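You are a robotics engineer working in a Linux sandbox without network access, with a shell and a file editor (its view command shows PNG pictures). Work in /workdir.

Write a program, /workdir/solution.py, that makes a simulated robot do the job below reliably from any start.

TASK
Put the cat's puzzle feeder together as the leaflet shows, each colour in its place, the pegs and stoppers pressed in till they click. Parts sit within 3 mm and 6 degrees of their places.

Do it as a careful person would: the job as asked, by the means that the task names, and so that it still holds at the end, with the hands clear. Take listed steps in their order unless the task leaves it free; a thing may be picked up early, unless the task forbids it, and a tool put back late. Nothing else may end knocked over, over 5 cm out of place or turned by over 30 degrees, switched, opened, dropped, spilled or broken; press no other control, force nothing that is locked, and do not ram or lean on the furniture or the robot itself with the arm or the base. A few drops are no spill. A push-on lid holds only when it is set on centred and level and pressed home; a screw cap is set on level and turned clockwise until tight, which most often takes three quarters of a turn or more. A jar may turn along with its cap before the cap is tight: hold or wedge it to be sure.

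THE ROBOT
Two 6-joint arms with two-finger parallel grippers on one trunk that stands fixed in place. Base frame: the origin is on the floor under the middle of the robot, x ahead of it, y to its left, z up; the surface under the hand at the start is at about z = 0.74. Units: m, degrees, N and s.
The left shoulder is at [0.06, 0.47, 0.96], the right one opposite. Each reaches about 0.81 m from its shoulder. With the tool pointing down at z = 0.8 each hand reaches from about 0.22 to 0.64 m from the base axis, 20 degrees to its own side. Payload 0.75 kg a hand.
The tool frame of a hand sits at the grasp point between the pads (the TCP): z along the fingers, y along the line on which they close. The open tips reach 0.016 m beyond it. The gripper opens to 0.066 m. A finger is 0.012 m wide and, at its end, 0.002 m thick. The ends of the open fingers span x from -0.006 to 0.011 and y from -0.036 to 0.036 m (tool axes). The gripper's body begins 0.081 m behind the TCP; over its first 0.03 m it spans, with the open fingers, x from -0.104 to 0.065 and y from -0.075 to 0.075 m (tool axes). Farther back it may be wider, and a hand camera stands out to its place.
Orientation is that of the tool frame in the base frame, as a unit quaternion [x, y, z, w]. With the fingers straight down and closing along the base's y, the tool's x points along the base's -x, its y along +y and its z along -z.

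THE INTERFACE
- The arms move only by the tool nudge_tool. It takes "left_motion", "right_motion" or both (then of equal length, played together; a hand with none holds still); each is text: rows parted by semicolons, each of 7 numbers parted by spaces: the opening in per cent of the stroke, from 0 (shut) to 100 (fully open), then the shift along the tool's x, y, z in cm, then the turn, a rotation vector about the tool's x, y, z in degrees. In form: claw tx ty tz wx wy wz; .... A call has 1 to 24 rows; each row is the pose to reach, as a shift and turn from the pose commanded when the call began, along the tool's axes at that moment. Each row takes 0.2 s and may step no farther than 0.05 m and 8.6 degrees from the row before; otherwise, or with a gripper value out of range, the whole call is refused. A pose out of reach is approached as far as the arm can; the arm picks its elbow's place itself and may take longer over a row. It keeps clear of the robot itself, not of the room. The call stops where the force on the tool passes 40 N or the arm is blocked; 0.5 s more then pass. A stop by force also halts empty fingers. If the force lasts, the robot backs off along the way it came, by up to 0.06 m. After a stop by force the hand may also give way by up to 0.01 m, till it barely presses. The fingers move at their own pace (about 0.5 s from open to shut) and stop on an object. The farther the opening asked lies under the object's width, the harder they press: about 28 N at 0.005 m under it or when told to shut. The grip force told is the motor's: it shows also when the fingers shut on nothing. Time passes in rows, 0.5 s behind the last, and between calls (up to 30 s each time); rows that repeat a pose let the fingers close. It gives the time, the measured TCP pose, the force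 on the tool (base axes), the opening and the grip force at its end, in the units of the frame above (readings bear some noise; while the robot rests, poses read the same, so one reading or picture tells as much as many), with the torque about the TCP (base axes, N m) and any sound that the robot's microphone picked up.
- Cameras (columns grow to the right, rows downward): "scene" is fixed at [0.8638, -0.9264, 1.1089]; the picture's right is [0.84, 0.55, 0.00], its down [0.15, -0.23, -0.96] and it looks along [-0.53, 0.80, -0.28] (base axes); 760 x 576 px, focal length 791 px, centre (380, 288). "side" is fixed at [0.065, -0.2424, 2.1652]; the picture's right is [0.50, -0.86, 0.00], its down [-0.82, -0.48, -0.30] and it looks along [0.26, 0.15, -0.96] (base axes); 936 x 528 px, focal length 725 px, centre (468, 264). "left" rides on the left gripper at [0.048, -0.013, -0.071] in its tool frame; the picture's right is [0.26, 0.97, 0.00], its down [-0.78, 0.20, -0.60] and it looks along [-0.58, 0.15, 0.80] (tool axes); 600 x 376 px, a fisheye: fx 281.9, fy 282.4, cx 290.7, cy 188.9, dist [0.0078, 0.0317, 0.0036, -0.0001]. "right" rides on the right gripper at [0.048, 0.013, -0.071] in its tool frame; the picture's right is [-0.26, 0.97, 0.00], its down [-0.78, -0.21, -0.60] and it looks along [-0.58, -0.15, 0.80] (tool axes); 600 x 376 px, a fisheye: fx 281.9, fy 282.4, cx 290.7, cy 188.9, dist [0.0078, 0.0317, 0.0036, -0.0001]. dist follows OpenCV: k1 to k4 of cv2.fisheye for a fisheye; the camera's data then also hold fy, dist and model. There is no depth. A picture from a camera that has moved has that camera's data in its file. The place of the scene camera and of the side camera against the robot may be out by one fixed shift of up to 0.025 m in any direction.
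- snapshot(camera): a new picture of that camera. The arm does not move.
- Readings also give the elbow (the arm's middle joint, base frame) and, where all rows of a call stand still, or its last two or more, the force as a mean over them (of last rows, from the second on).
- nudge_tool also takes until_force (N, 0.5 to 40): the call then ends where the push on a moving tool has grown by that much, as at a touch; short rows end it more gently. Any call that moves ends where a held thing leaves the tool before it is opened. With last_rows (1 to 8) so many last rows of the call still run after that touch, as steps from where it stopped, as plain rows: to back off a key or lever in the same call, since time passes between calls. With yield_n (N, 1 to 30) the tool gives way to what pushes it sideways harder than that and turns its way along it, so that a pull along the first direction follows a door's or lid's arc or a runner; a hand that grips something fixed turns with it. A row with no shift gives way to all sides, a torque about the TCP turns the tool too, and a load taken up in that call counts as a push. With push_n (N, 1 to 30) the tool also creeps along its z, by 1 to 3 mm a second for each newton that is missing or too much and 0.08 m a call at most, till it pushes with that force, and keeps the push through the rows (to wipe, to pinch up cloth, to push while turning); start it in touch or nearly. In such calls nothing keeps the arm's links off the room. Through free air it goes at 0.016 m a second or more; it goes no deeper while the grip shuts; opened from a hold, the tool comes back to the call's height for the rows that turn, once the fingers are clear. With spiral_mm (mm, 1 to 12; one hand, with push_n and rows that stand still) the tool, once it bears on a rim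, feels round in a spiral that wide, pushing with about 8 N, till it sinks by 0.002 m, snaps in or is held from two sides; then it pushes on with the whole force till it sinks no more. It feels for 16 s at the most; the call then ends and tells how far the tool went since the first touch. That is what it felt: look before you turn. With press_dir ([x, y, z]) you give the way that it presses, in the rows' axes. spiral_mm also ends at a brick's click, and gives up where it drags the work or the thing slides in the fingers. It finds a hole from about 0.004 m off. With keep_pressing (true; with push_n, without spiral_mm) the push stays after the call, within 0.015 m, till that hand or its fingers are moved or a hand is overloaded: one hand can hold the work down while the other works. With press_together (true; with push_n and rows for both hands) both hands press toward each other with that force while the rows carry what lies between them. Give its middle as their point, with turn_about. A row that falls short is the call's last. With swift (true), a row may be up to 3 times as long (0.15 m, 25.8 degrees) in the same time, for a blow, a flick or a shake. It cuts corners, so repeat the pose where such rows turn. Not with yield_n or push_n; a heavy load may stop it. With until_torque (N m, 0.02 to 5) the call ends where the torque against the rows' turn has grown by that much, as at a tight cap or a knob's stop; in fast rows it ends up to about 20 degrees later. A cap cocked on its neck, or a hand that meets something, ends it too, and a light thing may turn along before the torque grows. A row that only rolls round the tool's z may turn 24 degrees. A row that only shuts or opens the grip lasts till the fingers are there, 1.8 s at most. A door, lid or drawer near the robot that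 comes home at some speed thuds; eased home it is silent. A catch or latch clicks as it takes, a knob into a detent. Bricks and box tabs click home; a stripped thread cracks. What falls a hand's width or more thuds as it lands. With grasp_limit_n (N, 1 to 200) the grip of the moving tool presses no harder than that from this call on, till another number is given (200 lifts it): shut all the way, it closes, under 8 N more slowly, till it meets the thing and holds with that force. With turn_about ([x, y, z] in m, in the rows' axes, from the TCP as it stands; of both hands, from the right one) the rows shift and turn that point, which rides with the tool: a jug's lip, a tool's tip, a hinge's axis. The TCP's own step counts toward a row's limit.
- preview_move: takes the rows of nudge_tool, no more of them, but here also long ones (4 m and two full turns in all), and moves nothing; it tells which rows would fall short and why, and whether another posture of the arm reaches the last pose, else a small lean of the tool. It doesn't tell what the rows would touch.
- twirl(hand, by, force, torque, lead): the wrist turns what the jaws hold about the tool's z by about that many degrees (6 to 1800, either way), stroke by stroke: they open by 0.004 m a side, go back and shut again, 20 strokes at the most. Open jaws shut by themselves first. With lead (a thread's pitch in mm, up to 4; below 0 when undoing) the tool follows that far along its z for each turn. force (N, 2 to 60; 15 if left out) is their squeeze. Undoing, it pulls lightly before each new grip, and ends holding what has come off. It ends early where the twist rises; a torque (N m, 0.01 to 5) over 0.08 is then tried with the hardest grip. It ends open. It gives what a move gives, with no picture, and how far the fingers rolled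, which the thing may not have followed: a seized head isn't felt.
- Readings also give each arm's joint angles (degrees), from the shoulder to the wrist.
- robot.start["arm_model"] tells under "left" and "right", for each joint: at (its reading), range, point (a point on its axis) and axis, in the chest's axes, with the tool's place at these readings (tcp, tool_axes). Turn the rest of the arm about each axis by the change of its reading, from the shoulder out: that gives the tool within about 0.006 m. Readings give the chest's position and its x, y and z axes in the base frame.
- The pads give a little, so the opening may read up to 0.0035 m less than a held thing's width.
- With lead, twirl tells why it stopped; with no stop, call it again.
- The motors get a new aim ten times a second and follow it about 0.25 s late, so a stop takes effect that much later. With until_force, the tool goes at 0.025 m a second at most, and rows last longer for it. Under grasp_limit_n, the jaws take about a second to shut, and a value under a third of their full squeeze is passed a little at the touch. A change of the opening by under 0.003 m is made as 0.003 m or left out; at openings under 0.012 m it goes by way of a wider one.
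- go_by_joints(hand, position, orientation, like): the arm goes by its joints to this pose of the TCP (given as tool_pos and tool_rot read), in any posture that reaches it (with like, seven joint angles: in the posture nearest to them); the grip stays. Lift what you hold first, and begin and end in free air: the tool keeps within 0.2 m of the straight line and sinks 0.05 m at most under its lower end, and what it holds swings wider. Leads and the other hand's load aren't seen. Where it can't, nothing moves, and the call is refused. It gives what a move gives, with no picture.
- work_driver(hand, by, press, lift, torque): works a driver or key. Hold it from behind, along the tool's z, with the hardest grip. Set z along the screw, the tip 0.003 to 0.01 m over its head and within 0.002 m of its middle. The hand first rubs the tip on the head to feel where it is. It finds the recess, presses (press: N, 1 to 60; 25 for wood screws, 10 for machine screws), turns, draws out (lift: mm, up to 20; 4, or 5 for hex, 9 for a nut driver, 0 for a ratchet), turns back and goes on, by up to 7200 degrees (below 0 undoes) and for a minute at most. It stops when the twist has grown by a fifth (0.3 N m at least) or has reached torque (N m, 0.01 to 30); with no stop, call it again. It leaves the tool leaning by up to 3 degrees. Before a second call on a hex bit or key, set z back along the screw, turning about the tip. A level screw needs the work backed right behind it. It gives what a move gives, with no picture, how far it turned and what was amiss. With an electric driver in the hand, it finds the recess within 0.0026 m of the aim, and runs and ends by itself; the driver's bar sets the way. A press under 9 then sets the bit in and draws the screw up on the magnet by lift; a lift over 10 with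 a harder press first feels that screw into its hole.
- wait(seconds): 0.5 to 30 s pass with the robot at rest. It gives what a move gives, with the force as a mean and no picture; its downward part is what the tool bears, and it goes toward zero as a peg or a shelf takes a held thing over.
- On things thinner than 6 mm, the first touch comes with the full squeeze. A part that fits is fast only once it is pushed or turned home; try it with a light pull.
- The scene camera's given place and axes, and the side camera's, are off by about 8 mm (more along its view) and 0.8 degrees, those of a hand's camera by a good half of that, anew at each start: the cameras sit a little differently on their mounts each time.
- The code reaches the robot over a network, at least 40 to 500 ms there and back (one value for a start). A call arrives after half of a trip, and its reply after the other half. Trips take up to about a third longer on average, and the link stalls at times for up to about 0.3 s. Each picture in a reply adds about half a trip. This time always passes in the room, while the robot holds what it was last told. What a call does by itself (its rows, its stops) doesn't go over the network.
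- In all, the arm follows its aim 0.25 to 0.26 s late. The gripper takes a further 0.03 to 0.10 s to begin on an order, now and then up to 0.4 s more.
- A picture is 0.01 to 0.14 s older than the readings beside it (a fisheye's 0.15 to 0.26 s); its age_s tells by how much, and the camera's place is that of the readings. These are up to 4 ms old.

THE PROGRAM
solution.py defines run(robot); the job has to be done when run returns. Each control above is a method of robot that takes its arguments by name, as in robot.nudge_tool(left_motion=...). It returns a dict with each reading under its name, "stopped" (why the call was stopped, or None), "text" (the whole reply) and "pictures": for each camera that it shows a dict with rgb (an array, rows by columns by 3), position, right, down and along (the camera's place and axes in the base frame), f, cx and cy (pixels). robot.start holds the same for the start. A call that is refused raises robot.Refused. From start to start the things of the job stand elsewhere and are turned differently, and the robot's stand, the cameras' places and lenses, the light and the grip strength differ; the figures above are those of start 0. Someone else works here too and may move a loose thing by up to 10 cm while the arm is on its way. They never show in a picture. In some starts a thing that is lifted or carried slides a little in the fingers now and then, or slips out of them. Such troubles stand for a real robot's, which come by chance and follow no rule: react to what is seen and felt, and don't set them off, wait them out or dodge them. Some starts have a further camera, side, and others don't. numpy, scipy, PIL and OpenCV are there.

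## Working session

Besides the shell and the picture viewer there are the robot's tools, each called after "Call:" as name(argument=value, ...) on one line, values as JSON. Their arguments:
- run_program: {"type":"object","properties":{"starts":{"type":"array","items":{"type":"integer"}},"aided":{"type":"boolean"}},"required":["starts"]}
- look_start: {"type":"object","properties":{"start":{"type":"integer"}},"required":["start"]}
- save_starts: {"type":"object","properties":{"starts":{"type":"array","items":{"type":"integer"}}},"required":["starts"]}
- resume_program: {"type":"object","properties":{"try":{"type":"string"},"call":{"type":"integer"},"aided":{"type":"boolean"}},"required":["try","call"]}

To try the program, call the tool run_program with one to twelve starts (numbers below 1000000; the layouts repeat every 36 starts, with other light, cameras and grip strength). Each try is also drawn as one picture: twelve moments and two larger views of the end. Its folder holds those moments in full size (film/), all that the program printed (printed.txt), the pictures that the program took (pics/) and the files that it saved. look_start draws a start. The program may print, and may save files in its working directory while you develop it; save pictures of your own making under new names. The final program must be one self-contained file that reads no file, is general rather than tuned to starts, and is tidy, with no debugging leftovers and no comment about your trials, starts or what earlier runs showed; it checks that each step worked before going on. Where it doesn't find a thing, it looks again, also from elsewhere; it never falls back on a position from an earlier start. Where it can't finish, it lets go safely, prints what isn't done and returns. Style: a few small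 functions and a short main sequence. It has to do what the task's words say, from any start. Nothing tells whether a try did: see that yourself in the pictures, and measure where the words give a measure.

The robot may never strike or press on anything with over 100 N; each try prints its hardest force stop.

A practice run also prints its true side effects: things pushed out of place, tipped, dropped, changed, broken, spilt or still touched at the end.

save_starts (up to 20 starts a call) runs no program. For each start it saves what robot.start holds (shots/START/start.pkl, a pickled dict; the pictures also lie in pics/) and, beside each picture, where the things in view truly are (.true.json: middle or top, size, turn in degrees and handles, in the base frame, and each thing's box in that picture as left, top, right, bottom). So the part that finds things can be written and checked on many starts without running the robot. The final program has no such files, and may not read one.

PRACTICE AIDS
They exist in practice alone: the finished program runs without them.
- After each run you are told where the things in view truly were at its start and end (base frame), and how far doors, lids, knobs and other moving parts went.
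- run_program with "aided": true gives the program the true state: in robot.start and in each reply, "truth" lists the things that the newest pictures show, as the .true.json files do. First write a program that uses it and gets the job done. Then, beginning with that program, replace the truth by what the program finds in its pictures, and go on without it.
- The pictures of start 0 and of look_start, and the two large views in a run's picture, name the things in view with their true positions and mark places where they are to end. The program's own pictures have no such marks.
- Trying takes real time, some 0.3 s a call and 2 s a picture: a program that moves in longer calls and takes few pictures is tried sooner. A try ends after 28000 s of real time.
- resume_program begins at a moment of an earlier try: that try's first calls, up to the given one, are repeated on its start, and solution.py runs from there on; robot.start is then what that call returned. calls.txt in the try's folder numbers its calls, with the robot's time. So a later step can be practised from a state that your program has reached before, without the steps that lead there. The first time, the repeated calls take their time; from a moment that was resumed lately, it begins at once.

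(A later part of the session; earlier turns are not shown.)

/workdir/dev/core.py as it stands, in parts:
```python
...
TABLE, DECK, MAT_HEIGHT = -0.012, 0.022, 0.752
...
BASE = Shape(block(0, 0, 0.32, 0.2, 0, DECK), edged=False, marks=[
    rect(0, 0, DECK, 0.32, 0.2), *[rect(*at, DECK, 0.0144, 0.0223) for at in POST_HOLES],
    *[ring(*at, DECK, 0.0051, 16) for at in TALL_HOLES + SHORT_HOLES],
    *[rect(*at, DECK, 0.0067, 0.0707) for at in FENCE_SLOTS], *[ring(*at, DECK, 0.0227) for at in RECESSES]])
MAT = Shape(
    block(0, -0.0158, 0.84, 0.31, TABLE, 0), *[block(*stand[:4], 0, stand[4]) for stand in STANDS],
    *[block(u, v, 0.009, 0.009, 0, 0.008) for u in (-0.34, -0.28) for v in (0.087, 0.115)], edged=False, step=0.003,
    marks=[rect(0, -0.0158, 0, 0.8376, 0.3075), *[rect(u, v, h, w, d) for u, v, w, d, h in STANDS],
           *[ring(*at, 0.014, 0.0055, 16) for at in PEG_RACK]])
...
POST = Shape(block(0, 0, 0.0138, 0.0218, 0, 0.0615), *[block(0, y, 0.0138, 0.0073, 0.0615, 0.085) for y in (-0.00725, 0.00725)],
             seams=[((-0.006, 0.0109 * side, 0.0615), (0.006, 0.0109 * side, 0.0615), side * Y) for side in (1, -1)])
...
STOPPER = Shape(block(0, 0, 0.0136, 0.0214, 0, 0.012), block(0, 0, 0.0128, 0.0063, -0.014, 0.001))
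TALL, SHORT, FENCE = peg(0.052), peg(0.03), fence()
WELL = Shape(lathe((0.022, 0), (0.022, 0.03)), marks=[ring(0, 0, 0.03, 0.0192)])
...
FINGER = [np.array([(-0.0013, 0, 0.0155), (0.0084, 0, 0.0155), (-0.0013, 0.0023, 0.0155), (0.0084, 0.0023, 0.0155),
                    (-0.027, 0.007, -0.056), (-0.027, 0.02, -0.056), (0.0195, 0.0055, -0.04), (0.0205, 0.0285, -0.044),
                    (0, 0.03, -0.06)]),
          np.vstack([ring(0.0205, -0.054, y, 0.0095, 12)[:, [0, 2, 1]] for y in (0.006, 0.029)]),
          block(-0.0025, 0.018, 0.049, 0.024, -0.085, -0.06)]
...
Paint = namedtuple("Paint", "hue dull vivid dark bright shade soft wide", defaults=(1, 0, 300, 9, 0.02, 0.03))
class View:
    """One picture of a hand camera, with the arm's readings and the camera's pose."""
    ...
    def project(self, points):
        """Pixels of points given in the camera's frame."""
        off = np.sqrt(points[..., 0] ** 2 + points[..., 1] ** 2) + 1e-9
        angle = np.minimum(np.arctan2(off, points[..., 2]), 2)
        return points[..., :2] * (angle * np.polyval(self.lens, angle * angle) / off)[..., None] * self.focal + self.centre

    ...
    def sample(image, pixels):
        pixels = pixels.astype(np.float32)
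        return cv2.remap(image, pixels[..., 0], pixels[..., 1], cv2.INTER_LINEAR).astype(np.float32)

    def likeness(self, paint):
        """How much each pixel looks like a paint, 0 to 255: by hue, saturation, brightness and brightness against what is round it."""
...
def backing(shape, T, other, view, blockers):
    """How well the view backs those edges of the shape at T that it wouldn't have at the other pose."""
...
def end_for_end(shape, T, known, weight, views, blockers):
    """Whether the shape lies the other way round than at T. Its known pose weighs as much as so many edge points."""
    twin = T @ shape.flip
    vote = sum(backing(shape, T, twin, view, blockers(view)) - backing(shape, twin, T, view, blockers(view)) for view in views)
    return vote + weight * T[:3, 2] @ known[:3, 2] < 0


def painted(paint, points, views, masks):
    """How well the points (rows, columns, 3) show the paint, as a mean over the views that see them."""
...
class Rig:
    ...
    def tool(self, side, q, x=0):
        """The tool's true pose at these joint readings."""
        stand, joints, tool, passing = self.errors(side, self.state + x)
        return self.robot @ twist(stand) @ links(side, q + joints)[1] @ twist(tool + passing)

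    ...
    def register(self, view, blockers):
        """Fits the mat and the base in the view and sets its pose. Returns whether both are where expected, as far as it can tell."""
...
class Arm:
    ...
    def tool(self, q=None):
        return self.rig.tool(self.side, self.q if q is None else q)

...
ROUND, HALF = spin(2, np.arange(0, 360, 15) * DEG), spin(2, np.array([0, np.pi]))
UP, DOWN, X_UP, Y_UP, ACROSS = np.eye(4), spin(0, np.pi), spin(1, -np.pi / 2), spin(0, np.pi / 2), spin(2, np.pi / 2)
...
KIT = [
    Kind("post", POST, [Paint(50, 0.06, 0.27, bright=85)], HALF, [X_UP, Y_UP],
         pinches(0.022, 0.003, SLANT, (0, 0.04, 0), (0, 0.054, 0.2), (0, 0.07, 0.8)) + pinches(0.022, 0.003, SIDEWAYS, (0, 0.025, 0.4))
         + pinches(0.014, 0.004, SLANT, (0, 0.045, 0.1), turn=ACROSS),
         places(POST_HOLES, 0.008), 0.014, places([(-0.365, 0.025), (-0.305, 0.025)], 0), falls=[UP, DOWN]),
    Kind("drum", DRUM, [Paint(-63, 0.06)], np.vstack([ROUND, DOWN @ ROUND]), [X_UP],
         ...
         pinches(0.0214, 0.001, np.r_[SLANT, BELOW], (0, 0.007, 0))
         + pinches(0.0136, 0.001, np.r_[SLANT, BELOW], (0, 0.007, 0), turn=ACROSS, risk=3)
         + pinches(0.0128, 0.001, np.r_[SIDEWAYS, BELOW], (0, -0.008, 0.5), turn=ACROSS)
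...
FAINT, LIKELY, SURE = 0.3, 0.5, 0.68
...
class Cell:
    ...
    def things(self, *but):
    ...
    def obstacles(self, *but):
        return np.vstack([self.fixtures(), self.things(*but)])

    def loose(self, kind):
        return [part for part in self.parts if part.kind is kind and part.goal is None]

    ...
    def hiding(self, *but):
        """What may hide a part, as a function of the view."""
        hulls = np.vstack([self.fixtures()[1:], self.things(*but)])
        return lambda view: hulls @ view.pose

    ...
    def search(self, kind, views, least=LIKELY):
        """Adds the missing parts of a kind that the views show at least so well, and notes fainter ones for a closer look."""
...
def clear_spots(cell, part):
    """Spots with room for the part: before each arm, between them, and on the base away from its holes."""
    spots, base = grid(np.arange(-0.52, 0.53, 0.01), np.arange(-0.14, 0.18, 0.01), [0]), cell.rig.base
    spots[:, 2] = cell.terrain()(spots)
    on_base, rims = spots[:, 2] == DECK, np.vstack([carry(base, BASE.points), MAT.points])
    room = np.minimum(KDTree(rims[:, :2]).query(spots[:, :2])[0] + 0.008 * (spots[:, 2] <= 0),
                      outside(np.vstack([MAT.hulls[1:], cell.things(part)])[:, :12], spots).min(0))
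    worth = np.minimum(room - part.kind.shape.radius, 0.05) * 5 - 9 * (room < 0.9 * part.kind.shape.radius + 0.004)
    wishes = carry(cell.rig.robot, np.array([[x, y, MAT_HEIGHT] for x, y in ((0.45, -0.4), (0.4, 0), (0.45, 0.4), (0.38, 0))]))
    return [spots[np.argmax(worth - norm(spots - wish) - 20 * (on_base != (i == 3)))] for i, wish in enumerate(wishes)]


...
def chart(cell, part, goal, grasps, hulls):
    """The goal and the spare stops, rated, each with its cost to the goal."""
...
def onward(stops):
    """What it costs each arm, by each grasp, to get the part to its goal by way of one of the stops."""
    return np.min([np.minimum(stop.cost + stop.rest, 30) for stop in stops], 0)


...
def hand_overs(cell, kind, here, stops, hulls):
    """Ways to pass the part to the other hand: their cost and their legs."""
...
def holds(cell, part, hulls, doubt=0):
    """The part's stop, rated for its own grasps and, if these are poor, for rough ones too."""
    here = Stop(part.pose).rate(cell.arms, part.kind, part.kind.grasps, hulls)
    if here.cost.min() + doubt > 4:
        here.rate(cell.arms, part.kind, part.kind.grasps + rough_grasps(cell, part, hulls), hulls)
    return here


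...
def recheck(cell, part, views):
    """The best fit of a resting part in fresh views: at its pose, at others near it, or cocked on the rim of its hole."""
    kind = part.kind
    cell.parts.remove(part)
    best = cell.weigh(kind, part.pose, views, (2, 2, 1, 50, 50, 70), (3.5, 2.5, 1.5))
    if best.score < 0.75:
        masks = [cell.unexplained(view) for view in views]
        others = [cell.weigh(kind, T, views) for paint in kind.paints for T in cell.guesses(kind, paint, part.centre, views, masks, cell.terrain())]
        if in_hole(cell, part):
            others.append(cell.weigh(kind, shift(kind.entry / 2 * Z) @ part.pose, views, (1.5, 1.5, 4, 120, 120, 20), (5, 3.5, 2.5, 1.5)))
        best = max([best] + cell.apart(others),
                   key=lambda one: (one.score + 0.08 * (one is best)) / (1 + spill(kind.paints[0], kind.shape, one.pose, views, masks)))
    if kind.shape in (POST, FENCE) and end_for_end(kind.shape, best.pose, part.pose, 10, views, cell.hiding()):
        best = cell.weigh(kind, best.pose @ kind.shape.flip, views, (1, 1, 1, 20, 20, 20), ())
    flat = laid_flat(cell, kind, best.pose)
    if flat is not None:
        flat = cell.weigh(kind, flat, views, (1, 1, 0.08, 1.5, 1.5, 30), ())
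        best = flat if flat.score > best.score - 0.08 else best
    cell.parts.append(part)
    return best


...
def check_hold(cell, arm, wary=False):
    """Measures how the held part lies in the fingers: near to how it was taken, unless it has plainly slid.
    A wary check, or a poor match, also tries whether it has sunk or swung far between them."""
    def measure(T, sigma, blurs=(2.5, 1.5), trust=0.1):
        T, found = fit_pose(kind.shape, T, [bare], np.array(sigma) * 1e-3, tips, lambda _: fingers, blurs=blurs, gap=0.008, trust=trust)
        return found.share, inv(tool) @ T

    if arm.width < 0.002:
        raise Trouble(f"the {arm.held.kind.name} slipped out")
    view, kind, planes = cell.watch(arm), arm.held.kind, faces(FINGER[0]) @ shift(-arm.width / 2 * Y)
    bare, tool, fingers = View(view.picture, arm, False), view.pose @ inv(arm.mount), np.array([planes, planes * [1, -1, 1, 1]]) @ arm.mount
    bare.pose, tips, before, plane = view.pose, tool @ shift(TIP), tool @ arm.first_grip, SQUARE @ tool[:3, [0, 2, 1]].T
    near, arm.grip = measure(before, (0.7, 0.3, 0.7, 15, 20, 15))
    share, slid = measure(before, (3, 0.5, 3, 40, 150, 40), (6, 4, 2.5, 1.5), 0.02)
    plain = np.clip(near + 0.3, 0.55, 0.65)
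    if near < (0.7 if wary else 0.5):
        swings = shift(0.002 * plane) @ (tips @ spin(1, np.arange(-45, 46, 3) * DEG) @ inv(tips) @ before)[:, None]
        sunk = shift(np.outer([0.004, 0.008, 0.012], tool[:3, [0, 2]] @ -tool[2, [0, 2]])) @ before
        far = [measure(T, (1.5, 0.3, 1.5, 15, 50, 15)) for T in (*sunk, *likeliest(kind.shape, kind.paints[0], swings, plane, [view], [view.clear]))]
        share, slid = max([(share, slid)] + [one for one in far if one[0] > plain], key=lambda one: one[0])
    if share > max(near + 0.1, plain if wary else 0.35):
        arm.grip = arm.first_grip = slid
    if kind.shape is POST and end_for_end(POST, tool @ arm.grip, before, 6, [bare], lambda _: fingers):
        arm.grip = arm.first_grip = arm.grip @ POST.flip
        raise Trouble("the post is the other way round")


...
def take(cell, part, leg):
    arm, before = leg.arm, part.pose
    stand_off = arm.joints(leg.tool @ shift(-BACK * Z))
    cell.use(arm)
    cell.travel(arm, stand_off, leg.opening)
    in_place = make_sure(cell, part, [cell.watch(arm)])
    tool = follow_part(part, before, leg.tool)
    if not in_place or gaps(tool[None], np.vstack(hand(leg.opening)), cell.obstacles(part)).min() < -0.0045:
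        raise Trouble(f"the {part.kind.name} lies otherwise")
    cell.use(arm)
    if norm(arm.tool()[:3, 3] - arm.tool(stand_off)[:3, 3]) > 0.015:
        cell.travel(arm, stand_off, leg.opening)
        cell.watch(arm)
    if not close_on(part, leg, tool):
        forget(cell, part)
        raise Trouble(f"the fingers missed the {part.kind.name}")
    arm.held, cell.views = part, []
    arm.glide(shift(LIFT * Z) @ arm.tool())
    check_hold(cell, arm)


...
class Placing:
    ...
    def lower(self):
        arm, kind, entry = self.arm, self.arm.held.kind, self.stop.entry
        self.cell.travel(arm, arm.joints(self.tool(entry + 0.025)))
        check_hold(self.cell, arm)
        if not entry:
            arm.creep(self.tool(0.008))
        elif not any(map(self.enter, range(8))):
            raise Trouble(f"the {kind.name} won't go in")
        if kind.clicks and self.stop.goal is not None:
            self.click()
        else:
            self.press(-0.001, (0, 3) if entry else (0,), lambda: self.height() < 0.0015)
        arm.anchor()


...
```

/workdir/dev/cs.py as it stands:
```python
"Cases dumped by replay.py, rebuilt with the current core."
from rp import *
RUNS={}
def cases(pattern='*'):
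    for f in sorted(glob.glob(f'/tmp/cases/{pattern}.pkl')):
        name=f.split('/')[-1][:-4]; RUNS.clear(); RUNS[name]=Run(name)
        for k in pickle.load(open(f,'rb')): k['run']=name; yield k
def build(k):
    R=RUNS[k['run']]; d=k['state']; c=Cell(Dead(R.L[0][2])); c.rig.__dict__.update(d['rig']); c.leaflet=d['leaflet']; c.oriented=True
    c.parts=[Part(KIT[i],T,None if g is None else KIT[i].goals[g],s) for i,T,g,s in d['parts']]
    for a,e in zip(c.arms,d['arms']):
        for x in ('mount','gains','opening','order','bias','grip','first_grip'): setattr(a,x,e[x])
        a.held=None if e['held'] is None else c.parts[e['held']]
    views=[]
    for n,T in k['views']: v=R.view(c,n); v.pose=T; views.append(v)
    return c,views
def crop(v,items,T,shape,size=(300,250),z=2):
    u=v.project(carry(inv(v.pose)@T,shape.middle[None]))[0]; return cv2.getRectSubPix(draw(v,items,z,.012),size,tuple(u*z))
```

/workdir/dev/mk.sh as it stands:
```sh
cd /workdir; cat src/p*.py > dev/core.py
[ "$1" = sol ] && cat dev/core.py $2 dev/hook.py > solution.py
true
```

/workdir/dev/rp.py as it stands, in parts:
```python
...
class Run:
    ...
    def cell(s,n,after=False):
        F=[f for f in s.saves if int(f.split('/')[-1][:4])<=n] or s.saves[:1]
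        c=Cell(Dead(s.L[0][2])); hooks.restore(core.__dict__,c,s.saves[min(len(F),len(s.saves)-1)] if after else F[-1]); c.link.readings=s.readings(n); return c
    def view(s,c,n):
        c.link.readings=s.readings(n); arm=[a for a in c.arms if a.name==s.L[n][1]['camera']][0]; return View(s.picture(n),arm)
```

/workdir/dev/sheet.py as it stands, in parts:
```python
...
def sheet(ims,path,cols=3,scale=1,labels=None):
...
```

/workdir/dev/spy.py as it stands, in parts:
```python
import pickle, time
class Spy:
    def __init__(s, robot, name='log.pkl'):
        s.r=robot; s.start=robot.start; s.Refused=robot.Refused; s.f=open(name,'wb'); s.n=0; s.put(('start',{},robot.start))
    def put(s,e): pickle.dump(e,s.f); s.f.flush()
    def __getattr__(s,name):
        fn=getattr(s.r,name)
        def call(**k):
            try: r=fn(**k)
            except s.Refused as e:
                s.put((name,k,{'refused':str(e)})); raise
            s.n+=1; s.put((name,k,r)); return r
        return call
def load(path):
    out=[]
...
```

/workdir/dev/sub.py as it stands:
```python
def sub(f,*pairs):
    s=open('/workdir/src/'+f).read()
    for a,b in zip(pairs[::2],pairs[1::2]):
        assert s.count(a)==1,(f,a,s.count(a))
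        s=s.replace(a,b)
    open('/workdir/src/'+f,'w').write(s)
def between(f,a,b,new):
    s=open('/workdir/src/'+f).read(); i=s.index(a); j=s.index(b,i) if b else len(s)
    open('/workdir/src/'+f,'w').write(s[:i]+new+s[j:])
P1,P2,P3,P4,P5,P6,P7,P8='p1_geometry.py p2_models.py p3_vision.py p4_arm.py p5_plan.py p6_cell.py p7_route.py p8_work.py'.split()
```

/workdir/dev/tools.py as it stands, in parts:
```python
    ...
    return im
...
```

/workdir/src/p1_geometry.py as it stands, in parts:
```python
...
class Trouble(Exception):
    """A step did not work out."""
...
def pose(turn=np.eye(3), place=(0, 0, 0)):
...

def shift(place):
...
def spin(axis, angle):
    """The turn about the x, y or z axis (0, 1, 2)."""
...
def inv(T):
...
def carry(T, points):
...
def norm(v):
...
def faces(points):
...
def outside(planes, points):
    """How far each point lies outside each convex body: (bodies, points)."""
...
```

View /workdir/pics/a.png

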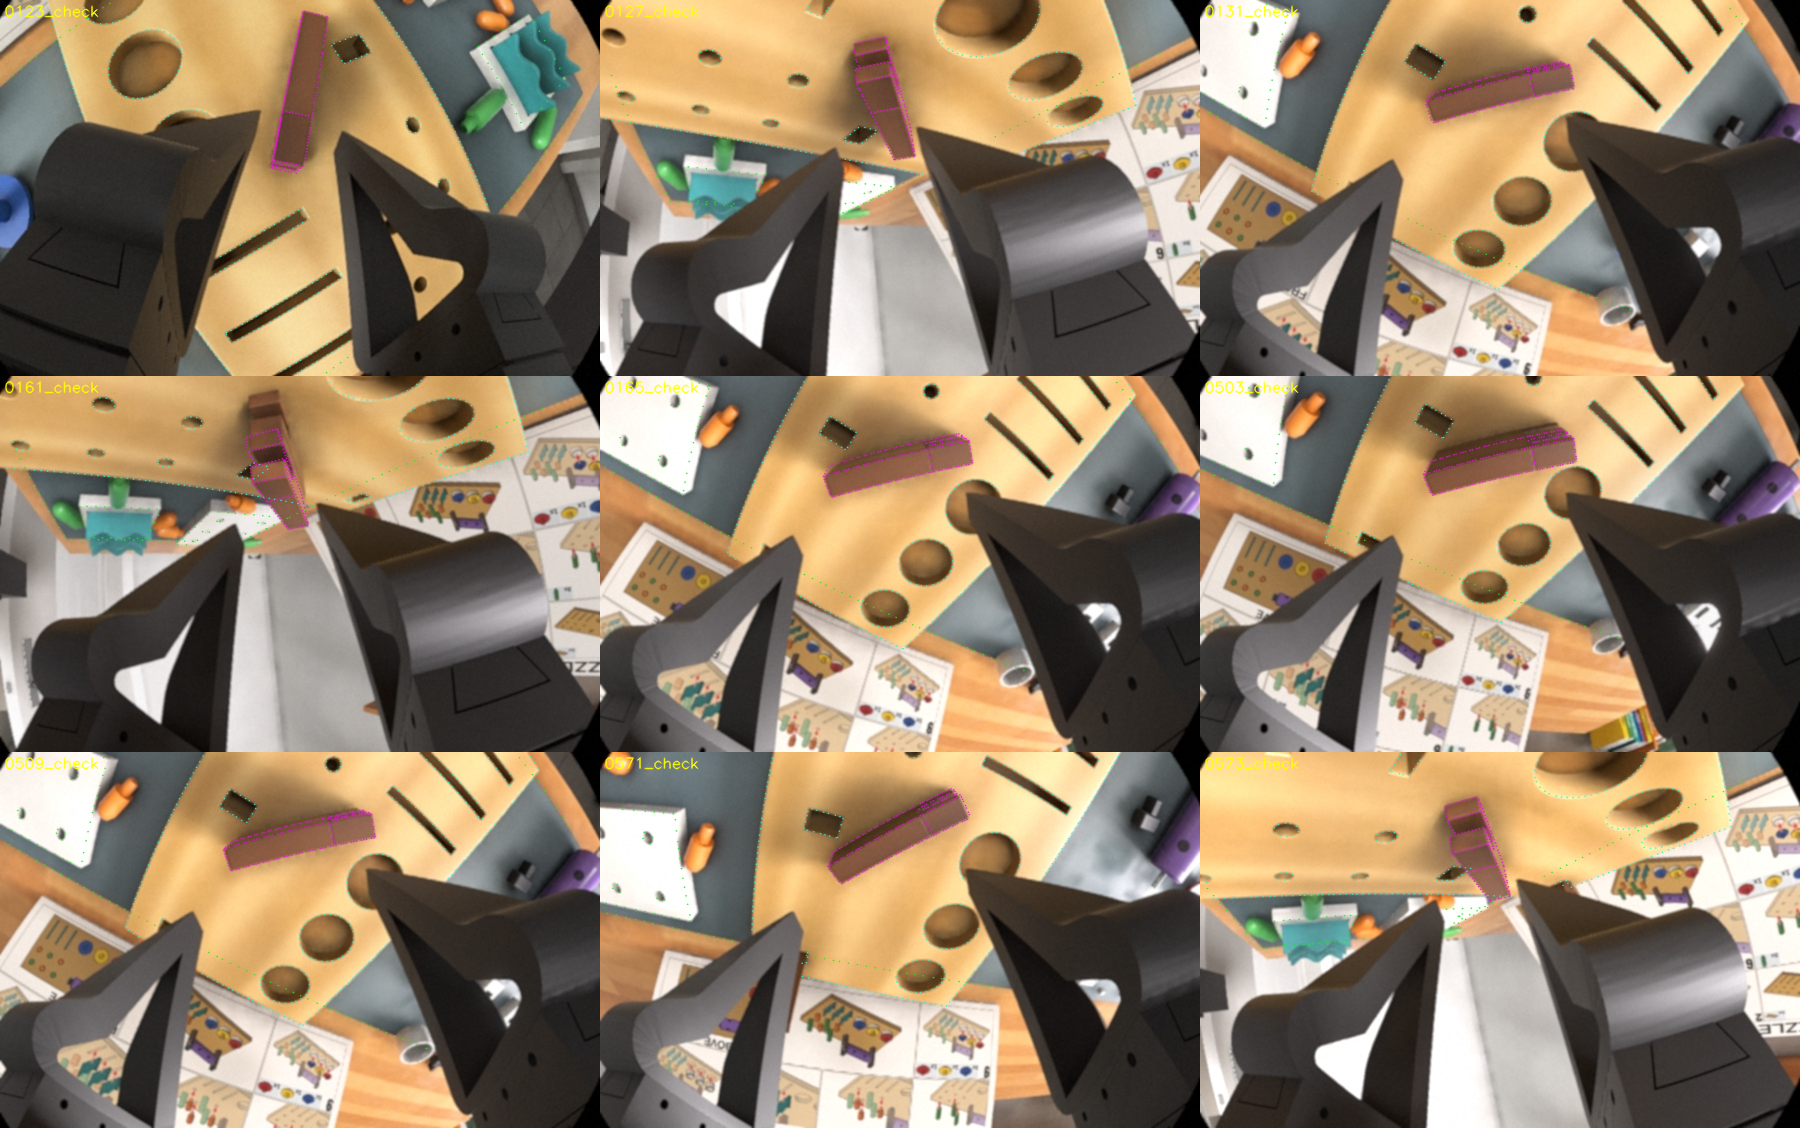

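```bash
cd /workdir/dev; export OMP_NUM_THREADS=1 OPENBLAS_NUM_THREADS=1; sleep 240; cat /tmp/rp_4*.txt; pgrep -af replay
```

```text
Stopped: it didn't stay in place. Not done: stopper, tall peg, short peg, fence, well, red cover, yellow cover, blue cover
024_start447 done 1067 1068 137 cpu 228
```

```bash
cd /workdir/dev; export OMP_NUM_THREADS=1 OPENBLAS_NUM_THREADS=1; cat > e.py <<'E'
from sub import *
sub(P2,'''TALL, SHORT, FENCE = peg''','''STOPPER.flip = shift(0.012 * Z) @ spin(0, np.pi)  # about its cap, which looks alike either way up
TALL, SHORT, FENCE = peg''')
E
python e.py; sh mk.sh; cat > g3.py <<'E'
from cs import *
def vote(shape,T,views,blockers):
    twin=T@shape.flip
    return sum(backing(shape,T,twin,v,blockers(v))-backing(shape,twin,T,v,blockers(v)) for v in views)
for pat in sys.argv[1:]:
  out={}
  for k in cases(pat):
    if k['kind']!=2: continue
    c,views=build(k); v=views[0]
    if k['what']=='hold':
        arm=c.arms[k['arm']]; planes=faces(FINGER[0])@shift(-arm.width/2*Y)
        bare=View(v.picture,arm,False); bare.pose=v.pose; tool=v.pose@inv(arm.mount); fingers=np.array([planes,planes*[1,-1,1,1]])@arm.mount
        x=vote(STOPPER,tool@k['grip'],[bare],lambda _:fingers); t='h'
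    else:
        c.parts.pop(k['part']); x=vote(STOPPER,k['pose'],views,c.hiding()); t='r'
    out.setdefault(k['run'],[]).append('%d%s%+.0f'%(k['n'],t,x))
  for r,o in out.items(): print(r,' '.join(o))
E
python g3.py '02[23]*' '024*'; cat /tmp/rp_4*.txt
```

```text
022_start363 44r+34 140r+16 147h+32 149h+41 158r+28 160r+19 167h+6 169h+13 172h+13 191r+23 207r+55 209r+24 216h+6 218h+12 227r+6 229r+4 236h+4 239h+0 242h+2
022_start395 51r+39
023_start397 44r+83 131r+22 138h+32 140h+28 143h+25 162r+35 169h+7 171h+14 180r-0 184r+20 191h+29 194h+11 203r+21 205r+2 212h+3 214h-3 217h-3 224h-3 231h+0 238h+0 248h+0 255h-0 265h+0 272h+2 281h-1 283h+1 292r-1 294r+2 301h+1 303h+3 306h+0
023_start401 43r+47 47r+47 174r+28 181h+28 183h+44 192r+38 195r+24 202h+6 205h+5 208h+10 226r+29 233h+30 235h+35 244r+28 247r+20 254h+27 257h+29 260h+20
023_start411 40r+58
023_start412 43r+50 156r+26 163h+28 166h+28 169h+27 188r+39 195h+17 197h+20 206r+37 210r+70 212r+2 219h+1 222h+4 225h+1
023_start416 41r+63 46r+52 171r+36 178h+30 180h+33 189h+2 192h+5 195h+4 212r+29 226r+30 233h+19 235h+28 244r+31 248r+25 255h+35 257h+35 266r+26 269r+23 276h+27 279h+24 282h+22
023_start418 49r+59 151r+34 158h+39 160h+43 169r+42 172r+28 179h+19 182h+16 185h+16 202r+15 209h+20 212h+15 224h+4 226h+5 229h+4
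023_start424 51r+52 57r+39
023_start431 45r+33 137r+29 140r+28 147h+42 149h+42 158r+38 161r+39 168h+40 171h+10 174h+8 191r+22 198h+26 200h+18 203h+14
024_start447 44r+71 183r+32 190h+23 193h+23 202r+32 204r+2 211h+3 214h+1 217h+3 224h+1 231h+1 238h+0 248h+3 255h+0 265h+2 272h+2 281h+3 284h+6 293r-1 295r+0 302r+5 304r-2 311h-10 314h-12 317h-12 330r+0 335r+22 354r+2 359r+2 368r-19 371r-23 378h-30 380h-25 383h-22 422r-23 440r-10 447h-12 449h-14 452h-13 491r-6 509r-4 514r-29 524h-22 527h-19 530h-16 572r-20 579h-29 581h-29 584h-29 623r-20 640r-10 647h-27 649h-29 652h-30 689r-10 707r-20 714h-37 716h-36 719h-26 756r-23 775r-15 782h-14 784h-15 787h-18 794h-36 801h-34 812r+16 817r+9 824r+10 831h+24 833h+25 842r+22 844r-0 848r+52 857h+1 860h+8 863h+8 876r-8 882r+13 889r+29 896h+41 899h+1 902h+6 915r+3 920r-3 928r+5 935h-7 938h+5 941h+13 954r+7 960r+17 968r+24 975h-12 978h+1 987r+21 989r+25 996h+34 999h+20 1002h+18 1013r+9 1019r-19 1026r+25 1033h+37 1035h+37 1044r+32 1047r+33 1054h+42 1056h+38 1065r+34
Stopped: it didn't stay in place. Not done: stopper, tall peg, short peg, fence, well, red cover, yellow cover, blue cover
024_start447 done 1067 1068 137 cpu 228
```

```bash
cd /workdir/dev; export OMP_NUM_THREADS=1 OPENBLAS_NUM_THREADS=1; cat a4.py; cat > g4.py <<'E'
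from rp import *
import re
K=KIT[2]; risky=[g for g in K.grasps if g.risk==3]
for f in sorted(glob.glob('/workdir/runs/02[1-4]_*/trace.txt')):
    L=open(f).read().split('\n'); name=f.split('/')[-2]; first=None; done=False
    for i,l in enumerate(L):
        if '===== stopper' in l: first=L[i+1] if 'plan' in L[i+1] else None; goal=np.array(re.search(r'\[(.*)\]',l).group(1).split(),float); done=False
        if '===== tall' in l: break
        if first and not done and 'place GOAL' in l:
            done=True
            if not re.search(r'w1[23]\.',[x for x in L[:i] if ' grip ' in x][-1]): continue
            n=int(first.split()[0]); R=Run(name); c=R.cell(n); at=np.array(re.search(r'\[(.*?)\]',first).group(1).split(),float)/1e3
            part=min(c.loose(K),key=lambda p:norm(p.centre-at)); G=min(K.goals,key=lambda g:norm(g[:3,3]-goal/1e3)); o=[]
            for risk in (3,20):
                for g in risky: g.risk=risk
                hulls=c.obstacles(part); here=holds(c,part,hulls,0); stops=chart(c,part,G,here.grasps,hulls); total=here.cost+onward(stops)
                ho=min([w[0] for w in hand_overs(c,K,here,stops,hulls)]+[99]) if total.min()>7 else 99
                o.append('%.1f/%.1f'%(total.min(),ho))
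            print(name,n,'up',part.pose[2,:3].round(1),*o,flush=True)
E
timeout 500 python g4.py;  cat /tmp/rp_4*.txt
```

```text
"a4.py RUN:n ... : replans from a saved state"
from rp import *
def lean(T): return '%.0f'%(np.degrees(np.arccos(-T[2,2]))*(1 if T[2,0]<0 else -1))
for a in sys.argv[1:]:
    name,n=a.split(':'); n=int(n); R=Run(name); c=R.cell(n); L=open(R.dir+'/trace.txt').read().split('\n')
    l=[l for l in L if l[5:10]=='plan ' and int(l[:4])<=n][-1]; at=np.array(re.search(r'\[(.*?)\]',l).group(1).split(),float)/1e3
    G=[l for l in L if '=====' in l and int(l[:4])<=n]; p=min(c.parts,key=lambda p:norm(p.centre-at))
    g=min(p.kind.goals,key=lambda g:norm(g[:3,3]*1e3-np.array(re.search(r'\[(.*?)\]',G[-1]).group(1).split(),float))) if G else p.kind.goals[0]
    print(a,re.sub(' +',' ',l[5:150])); t=time.time()
    try:
        legs,stops=plan(c,p,g,0,'True' in l)
        print('   ->',' > '.join('%s%s w%.0f o%.0f lean %s c%.1f'%(l.arm.name,'*'*l.grasp.rough,l.grasp.width*1e3,l.opening*1e3,lean(l.tool),l.grasp.cost) for l in legs),'%.1fs'%(time.time()-t))
        k=[x is legs[-1].grasp for x in stops[0].grasps].index(True); i=c.arms.index(legs[-1].arm); s=min(stops,key=lambda s:s.cost[i,k]+s.rest)
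        print('      then',(s.pose[:3,3]*1e3).round(),'goal' if s.goal is not None else '','cost %.1f rest %.1f'%(s.cost[i,k],s.rest))
    except Trouble as e: print('   ->',e)
021_start325 182 up [-0.1  1.   0. ] 21.5/99.0 22.8/99.0
021_start339 246 up [ 0.1  1.  -0. ] 10.5/16.2 14.8/19.0
021_start344 248 up [0.1 0.9 0.5] 12.9/14.6 14.3/14.6
021_start344 302 up [ 0.  0. -1.] 34.3/17.5 34.3/23.2
021_start357 224 up [0.  0.8 0.5] 8.4/10.7 15.1/10.7
021_start358 222 up [-0.  1. -0.] 9.2/11.6 12.8/11.6
022_start363 188 up [-0.   1.   0.1] 17.5/99.0 21.3/99.0
022_start374 173 up [-0.1  0.6  0.8] 3.5/99.0 3.5/99.0
022_start375 155 up [ 0.1  1.  -0. ] 10.3/16.1 14.5/18.9
022_start376 180 up [-0.1  1.  -0.2] 12.5/23.0 16.7/23.1
023_start397 159 up [-0.1  1.   0. ] 21.7/99.0 22.7/99.0
023_start410 206 up [-0.  1. -0.] 6.3/99.0 11.1/9.3
023_start412 185 up [-0.   1.  -0.2] 12.7/23.0 16.4/23.2
023_start416 168 up [ 0. -0. -1.] 32.2/15.5 32.2/20.3
024_start433 254 up [-0.  1.  0.] 21.1/99.0 22.1/99.0
024_start447 181 up [0. 1. 0.] 10.6/17.1 14.4/19.1
024_start451 193 up [0.  0.9 0.5] 7.8/15.3 14.9/19.0
024_start452 203 up [0.1 0.9 0.5] 12.7/14.4 14.3/14.4
024_start452 264 up [ 0.  0. -1.] 31.9/15.2 31.9/20.0
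024_start433 end 1439 1440 218 cpu 729
Stopped: it didn't stay in place. Not done: stopper, tall peg, short peg, fence, well, red cover, yellow cover, blue cover
024_start447 done 1067 1068 137 cpu 228
```

```bash
cd /workdir/dev; export OMP_NUM_THREADS=1 OPENBLAS_NUM_THREADS=1; cat > e.py <<'E'
from sub import *
sub(P5,"(0, 0.007, 0), turn=ACROSS, risk=3)","(0, 0.007, 0), turn=ACROSS, risk=8)")
sub(P7,'''    on_base, rims = spots[:, 2] == DECK, np.vstack([carry(base, BASE.points), MAT.points])
    room = np.minimum(KDTree(rims[:, :2]).query(spots[:, :2])[0] + 0.008 * (spots[:, 2] <= 0),
                      outside(np.vstack([MAT.hulls[1:], cell.things(part)])[:, :12], spots).min(0))
''','''    on_base, rims = spots[:, 2] == DECK, np.vstack([carry(base, BASE.points), MAT.points])
    hulls, under = np.vstack([MAT.hulls[1:], cell.things(part)])[:, :12], np.vstack([spots * [1, 1, 0] + z * Z for z in (0, 0.03, 0.07)])
    room = np.minimum(KDTree(rims[:, :2]).query(spots[:, :2])[0] + 0.008 * (spots[:, 2] <= 0), outside(hulls, under).reshape(-1, len(spots)).min(0))
''')
sub(P8,'''    if kind.shape in (POST, FENCE) and end_for_end''','''    if kind.turns is HALF and end_for_end''',
'''    A wary check, or a poor match, also tries whether it has sunk or swung far between them."""''',
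'''    Returns how well it matches. A poor match of a long part, or a wary check of any but the smallest, also tries far slides."""''',
'''    if near < (0.7 if wary else 0.5):
''','''    if near < (0.7 if wary else 0.5) and kind.shape.radius > (0.02 if wary else 0.035):
''',
'''        arm.grip = arm.first_grip = slid
    if kind.shape is POST and end_for_end(POST, tool @ arm.grip, before, 6, [bare], lambda _: fingers):
        arm.grip = arm.first_grip = arm.grip @ POST.flip
        raise Trouble("the post is the other way round")
''','''        near, arm.grip, arm.first_grip = share, slid, slid
    if kind.shape in (POST, STOPPER) and end_for_end(kind.shape, tool @ arm.grip, before, 6, [bare], lambda _: fingers):
        arm.grip = arm.first_grip = arm.grip @ kind.shape.flip
        raise Trouble(f"the {kind.name} is the other way round")
    return near
''',
'''    arm.held, cell.views = part, []
''','''    arm.held, part.least, cell.views = part, min(part.least, FAINT + 0.05), []
''')
E
python e.py; cat > st4.py <<'E'
import glob,re,sys,numpy as np,collections
for f in sorted(glob.glob('/workdir/runs/0[12][0-9]_*/trace.txt')):
    run=f.split('/')[-2]
    if int(run[:3])<19: continue
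    kind=None; L=open(f).read().split('\n'); arm=False
    for i,l in enumerate(L):
        m=re.search(r'plan (.*?) \[',l)
        if m and 'plan' in l[:12]: kind=m.group(1).split()[-1]
        if '  place ' in l: arm='GOAL' in l
        m=re.search(r'grip (\d+)/(\d+) w([\d.]+) \[(.*?)\] slid (\S+)',l)
        if m and arm:
            arm=False; near=int(m.group(1))/(int(m.group(2))+5)
            if near<.22:
                nxt=[x for x in L[i+1:] if 'TROUBLE' in x or 'DONE' in x or ' plan ' in x or 'push_home' in x][:1]
                print(run,kind,re.sub(' +',' ',l)[:70],'->',re.sub(' +',' ',nxt[0])[:38] if nxt else '')
E
python st4.py
```

```text
019_start292 stopper  235 grip 10/42 w13.0 [-0.2 -0. -0. -0. -0. 0. ] slid 0.12 reg 84/89 ->  254 DONE stopper 67
019_start302 stopper  371 grip 8/51 w20.9 [-1.4 0. -0.5 0. 0.4 -0. ] slid 0.43 reg 353/360 ->  390 DONE stopper 53
020_start306 stopper  265 grip 1/34 w12.9 [-0.4 0. -0.2 -0. -0.1 0. ] slid 0.22 reg 308/315 ->  330 TROUBLE the stopper won't go in
020_start309 stopper  264 grip 10/49 w20.7 [ 1. 0. 0.6 -0. 2.2 0.1] slid 0.23 reg 297/299 ->  316 DONE stopper 84
020_start309 stopper  423 grip 11/58 w20.7 [-0.1 0. -0.1 0. 0.1 -0. ] slid 0.10 reg 278/278 ->  460 DONE stopper 144
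020_start315 stopper  160 grip 5/46 w20.8 [-1.2 0. -0.6 0. -0.2 -0. ] slid 0.32 reg 346/355 ->  179 DONE stopper 31
022_start368 peg  299 grip 13/74 w16.8 [-0. -0. -0. -0. 0. -0.] slid 0.14 reg 276/282 ->  328 DONE tall peg 42
022_start376 drum  132 grip 21/206 w36.3 [2.5 0. 4.8 0. 0.3 0.1] slid 0.69 reg 179/182 ->  151 DONE drum 30
022_start395 post  547 grip 30/168 w21.1 [ 0.1 0.1 -0.1 0.2 -0.1 0.3] slid 0.17 reg 73/9 ->  633 plan post [-16.5 112. 24.7] up [ 
023_start397 peg  645 grip 6/53 w16.6 [ 0. -0. 0. -0. 0. 0.] slid 0.01 reg 286/287 ->  737 TROUBLE the short peg won't go in
023_start401 stopper  205 grip 1/49 w20.7 [-1.6 -0. -0.9 0. 0.2 0.1] slid 0.51 reg 350/360 ->  224 DONE stopper 53
024_start447 stopper  314 grip 1/27 w12.9 [-0.1 0. -0.1 0. -0. -0. ] slid 0.43 reg 404/423 ->  335 push_home
```

```bash
cd /workdir/dev; export OMP_NUM_THREADS=1 OPENBLAS_NUM_THREADS=1; cat > e.py <<'E'
from sub import *
sub(P7,'''    hulls, under = np.vstack([MAT.hulls[1:], cell.things(part)])[:, :12], np.vstack([spots * [1, 1, 0] + z * Z for z in (0, 0.03, 0.07)])
    room = np.minimum(KDTree(rims[:, :2]).query(spots[:, :2])[0] + 0.008 * (spots[:, 2] <= 0), outside(hulls, under).reshape(-1, len(spots)).min(0))
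''','''    hulls = np.vstack([MAT.hulls[1:], cell.things(part)])[:, :12]
    room = np.minimum(KDTree(rims[:, :2]).query(spots[:, :2])[0] + 0.008 * (spots[:, 2] <= 0),
                      np.minimum(outside(hulls, spots), outside(hulls, spots + 0.05 * Z)).min(0))
''')
sub(P8,'''        check_hold(self.cell, arm)
        if not entry:
''','''        if check_hold(self.cell, arm) < 0.12 and self.stop.goal is not None:
            raise Trouble(f"the {kind.name} lies askew in the fingers")
        if not entry:
''')
E
python e.py; sh mk.sh; cat /tmp/rp_4*.txt; cat > g5.py <<'E'
from cs import *
for k in cases(sys.argv[1]):
    if k['kind']!=0 or k['what']!='recheck': continue
    c,views=build(k); p=c.parts.pop(k['part']); kind=p.kind; T=k['pose']
    points=carry(T,kind.shape.middle+.85*(kind.shape.samples-kind.shape.middle)); o=[]
    for paint in eval(sys.argv[2]): o.append('%.2f'%painted(paint,points[None],views,[v.clear for v in views])[0].mean())
    v=views[0]; px=v.sample(v.rgb*v.arm.gains.astype(np.float32),v.project(carry(inv(v.pose),points))[None])[0]
    print(k['run'][-3:],k['n'],'%.2f'%k['score'],*o,np.median(px,0).round(),np.percentile(px.mean(1),85).round())
E
python g5.py '024*4[36]*' '[Paint(50,.06,.27,bright=85),Paint(50,.06,.27,bright=110)]'
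```

```text
024_start433 end 1439 1440 218 cpu 729
Stopped: it didn't stay in place. Not done: stopper, tall peg, short peg, fence, well, red cover, yellow cover, blue cover
024_start447 done 1067 1068 137 cpu 228
433 46 0.65 0.47 0.52 [100.  72.  57.] 133.0
433 70 0.75 0.67 0.81 [93. 68. 52.] 86.0
433 73 0.50 0.10 0.51 [142. 101.  75.] 116.0
433 77 0.56 0.35 0.46 [112.  98.  97.] 143.0
433 117 0.77 0.54 0.76 [105.  74.  54.] 91.0
433 123 0.75 0.57 0.72 [46. 33. 25.] 67.0
433 123 0.73 0.57 0.68 [62. 41. 32.] 139.0
```

```bash
cd /workdir/dev; export OMP_NUM_THREADS=1 OPENBLAS_NUM_THREADS=1; pgrep -af replay; pkill -f 'replay.py 024_start460'; cat > g6.py <<'E'
from rp import *
R=Run('024_start460'); c=R.cell(123); p=min(c.loose(KIT[0]),key=lambda p:norm(p.centre-[.052,-.01,.033])); ims=[]
P=[Paint(50,.06,.27,bright=85),Paint(50,.06,.27,bright=100),Paint(50,.06,.27,bright=115),Paint(50,.06,.33,bright=115),Paint(45,.06,.33,bright=115)]
for n in (123,127,129,131):
    if n not in R.snaps: continue
    v=R.view(c,n); c.rig.register(v,c.things()); points=carry(p.pose,POST.middle+.85*(POST.samples-POST.middle))
    px=v.sample(v.rgb*v.arm.gains.astype(np.float32),v.project(carry(inv(v.pose),points))[None])[0]; r,g,b=np.median(px,0); t=(r-g+.577j*(r+g-2*b))/(r+g+b+30)
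    print(n,v.arm.name,v.arm.gains.round(2),np.median(px,0).round(),'hue %.0f sat %.2f'%(np.angle(t,1),abs(t)),['%.2f'%painted(q,points[None],[v],[v.clear])[0].mean() for q in P])
    ims+=[v.rgb]+[np.dstack([v.likeness(q)]*3) for q in (P[0],P[2])]
sheet(ims,'/workdir/pics/a.png',3)
E
python g6.py;  python g5.py '02[23]*' '[Paint(50,.06,.27,bright=85),Paint(50,.06,.27,bright=110)]' | awk '$4<0.4'
```

```text
123 left [0.8 0.8 0.8] [83. 57. 40.] hue 52 sat 0.21 ['0.83', '0.84', '0.84', '0.84', '0.80']
127 right [1. 1. 1.] [116.  78.  60.] hue 48 sat 0.20 ['0.40', '0.67', '0.77', '0.77', '0.76']
129 right [1. 1. 1.] [124.  84.  67.] hue 48 sat 0.19 ['0.18', '0.63', '0.80', '0.81', '0.80']
131 right [1. 1. 1.] [120.  84.  65.] hue 49 sat 0.18 ['0.33', '0.67', '0.80', '0.80', '0.76']
395 53 0.64 0.27 0.66 [130.  89.  70.] 110.0
395 291 0.18 0.28 0.32 [176. 126.  96.] 230.0
395 313 0.23 0.25 0.34 [99. 81. 79.] 125.0
395 432 0.66 0.38 0.72 [115.  77.  58.] 99.0
395 527 0.33 0.33 0.51 [102.  67.  46.] 121.0
395 1291 0.40 0.38 0.43 [99. 70. 58.] 225.0
395 1296 0.23 0.14 0.23 [157. 143. 143.] 246.0
395 1298 0.31 0.13 0.19 [185. 183. 187.] 220.0
395 1303 0.28 0.19 0.40 [127.  92.  75.] 246.0
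395 1315 0.41 0.36 0.39 [57. 53. 44.] 54.0
395 1321 0.64 0.36 0.79 [117.  81.  62.] 101.0
395 1336 0.10 0.02 0.04 [191. 150.  92.] 152.0
395 1342 0.51 0.09 0.09 [239. 239. 250.] 246.0
397 72 0.67 0.32 0.44 [119.  89.  73.] 144.0
411 43 0.63 0.26 0.36 [116. 104.  97.] 129.0
411 80 0.62 0.29 0.60 [124.  91.  61.] 114.0
411 105 0.58 0.16 0.67 [129.  84.  64.] 101.0
411 127 0.44 0.28 0.28 [219. 211. 225.] 225.0
416 49 0.67 0.27 0.64 [114.  88.  78.] 106.0
418 52 0.64 0.17 0.34 [153. 109.  83.] 134.0
418 100 0.61 0.38 0.66 [118.  83.  61.] 112.0
418 123 0.53 0.32 0.46 [75. 50. 28.] 109.0
424 39 0.58 0.22 0.60 [131. 105.  84.] 116.0
424 171 0.29 0.09 0.50 [139. 100.  78.] 111.0
424 176 0.52 0.20 0.73 [141.  96.  73.] 112.0
424 235 0.36 0.11 0.53 [136. 100.  81.] 111.0
```

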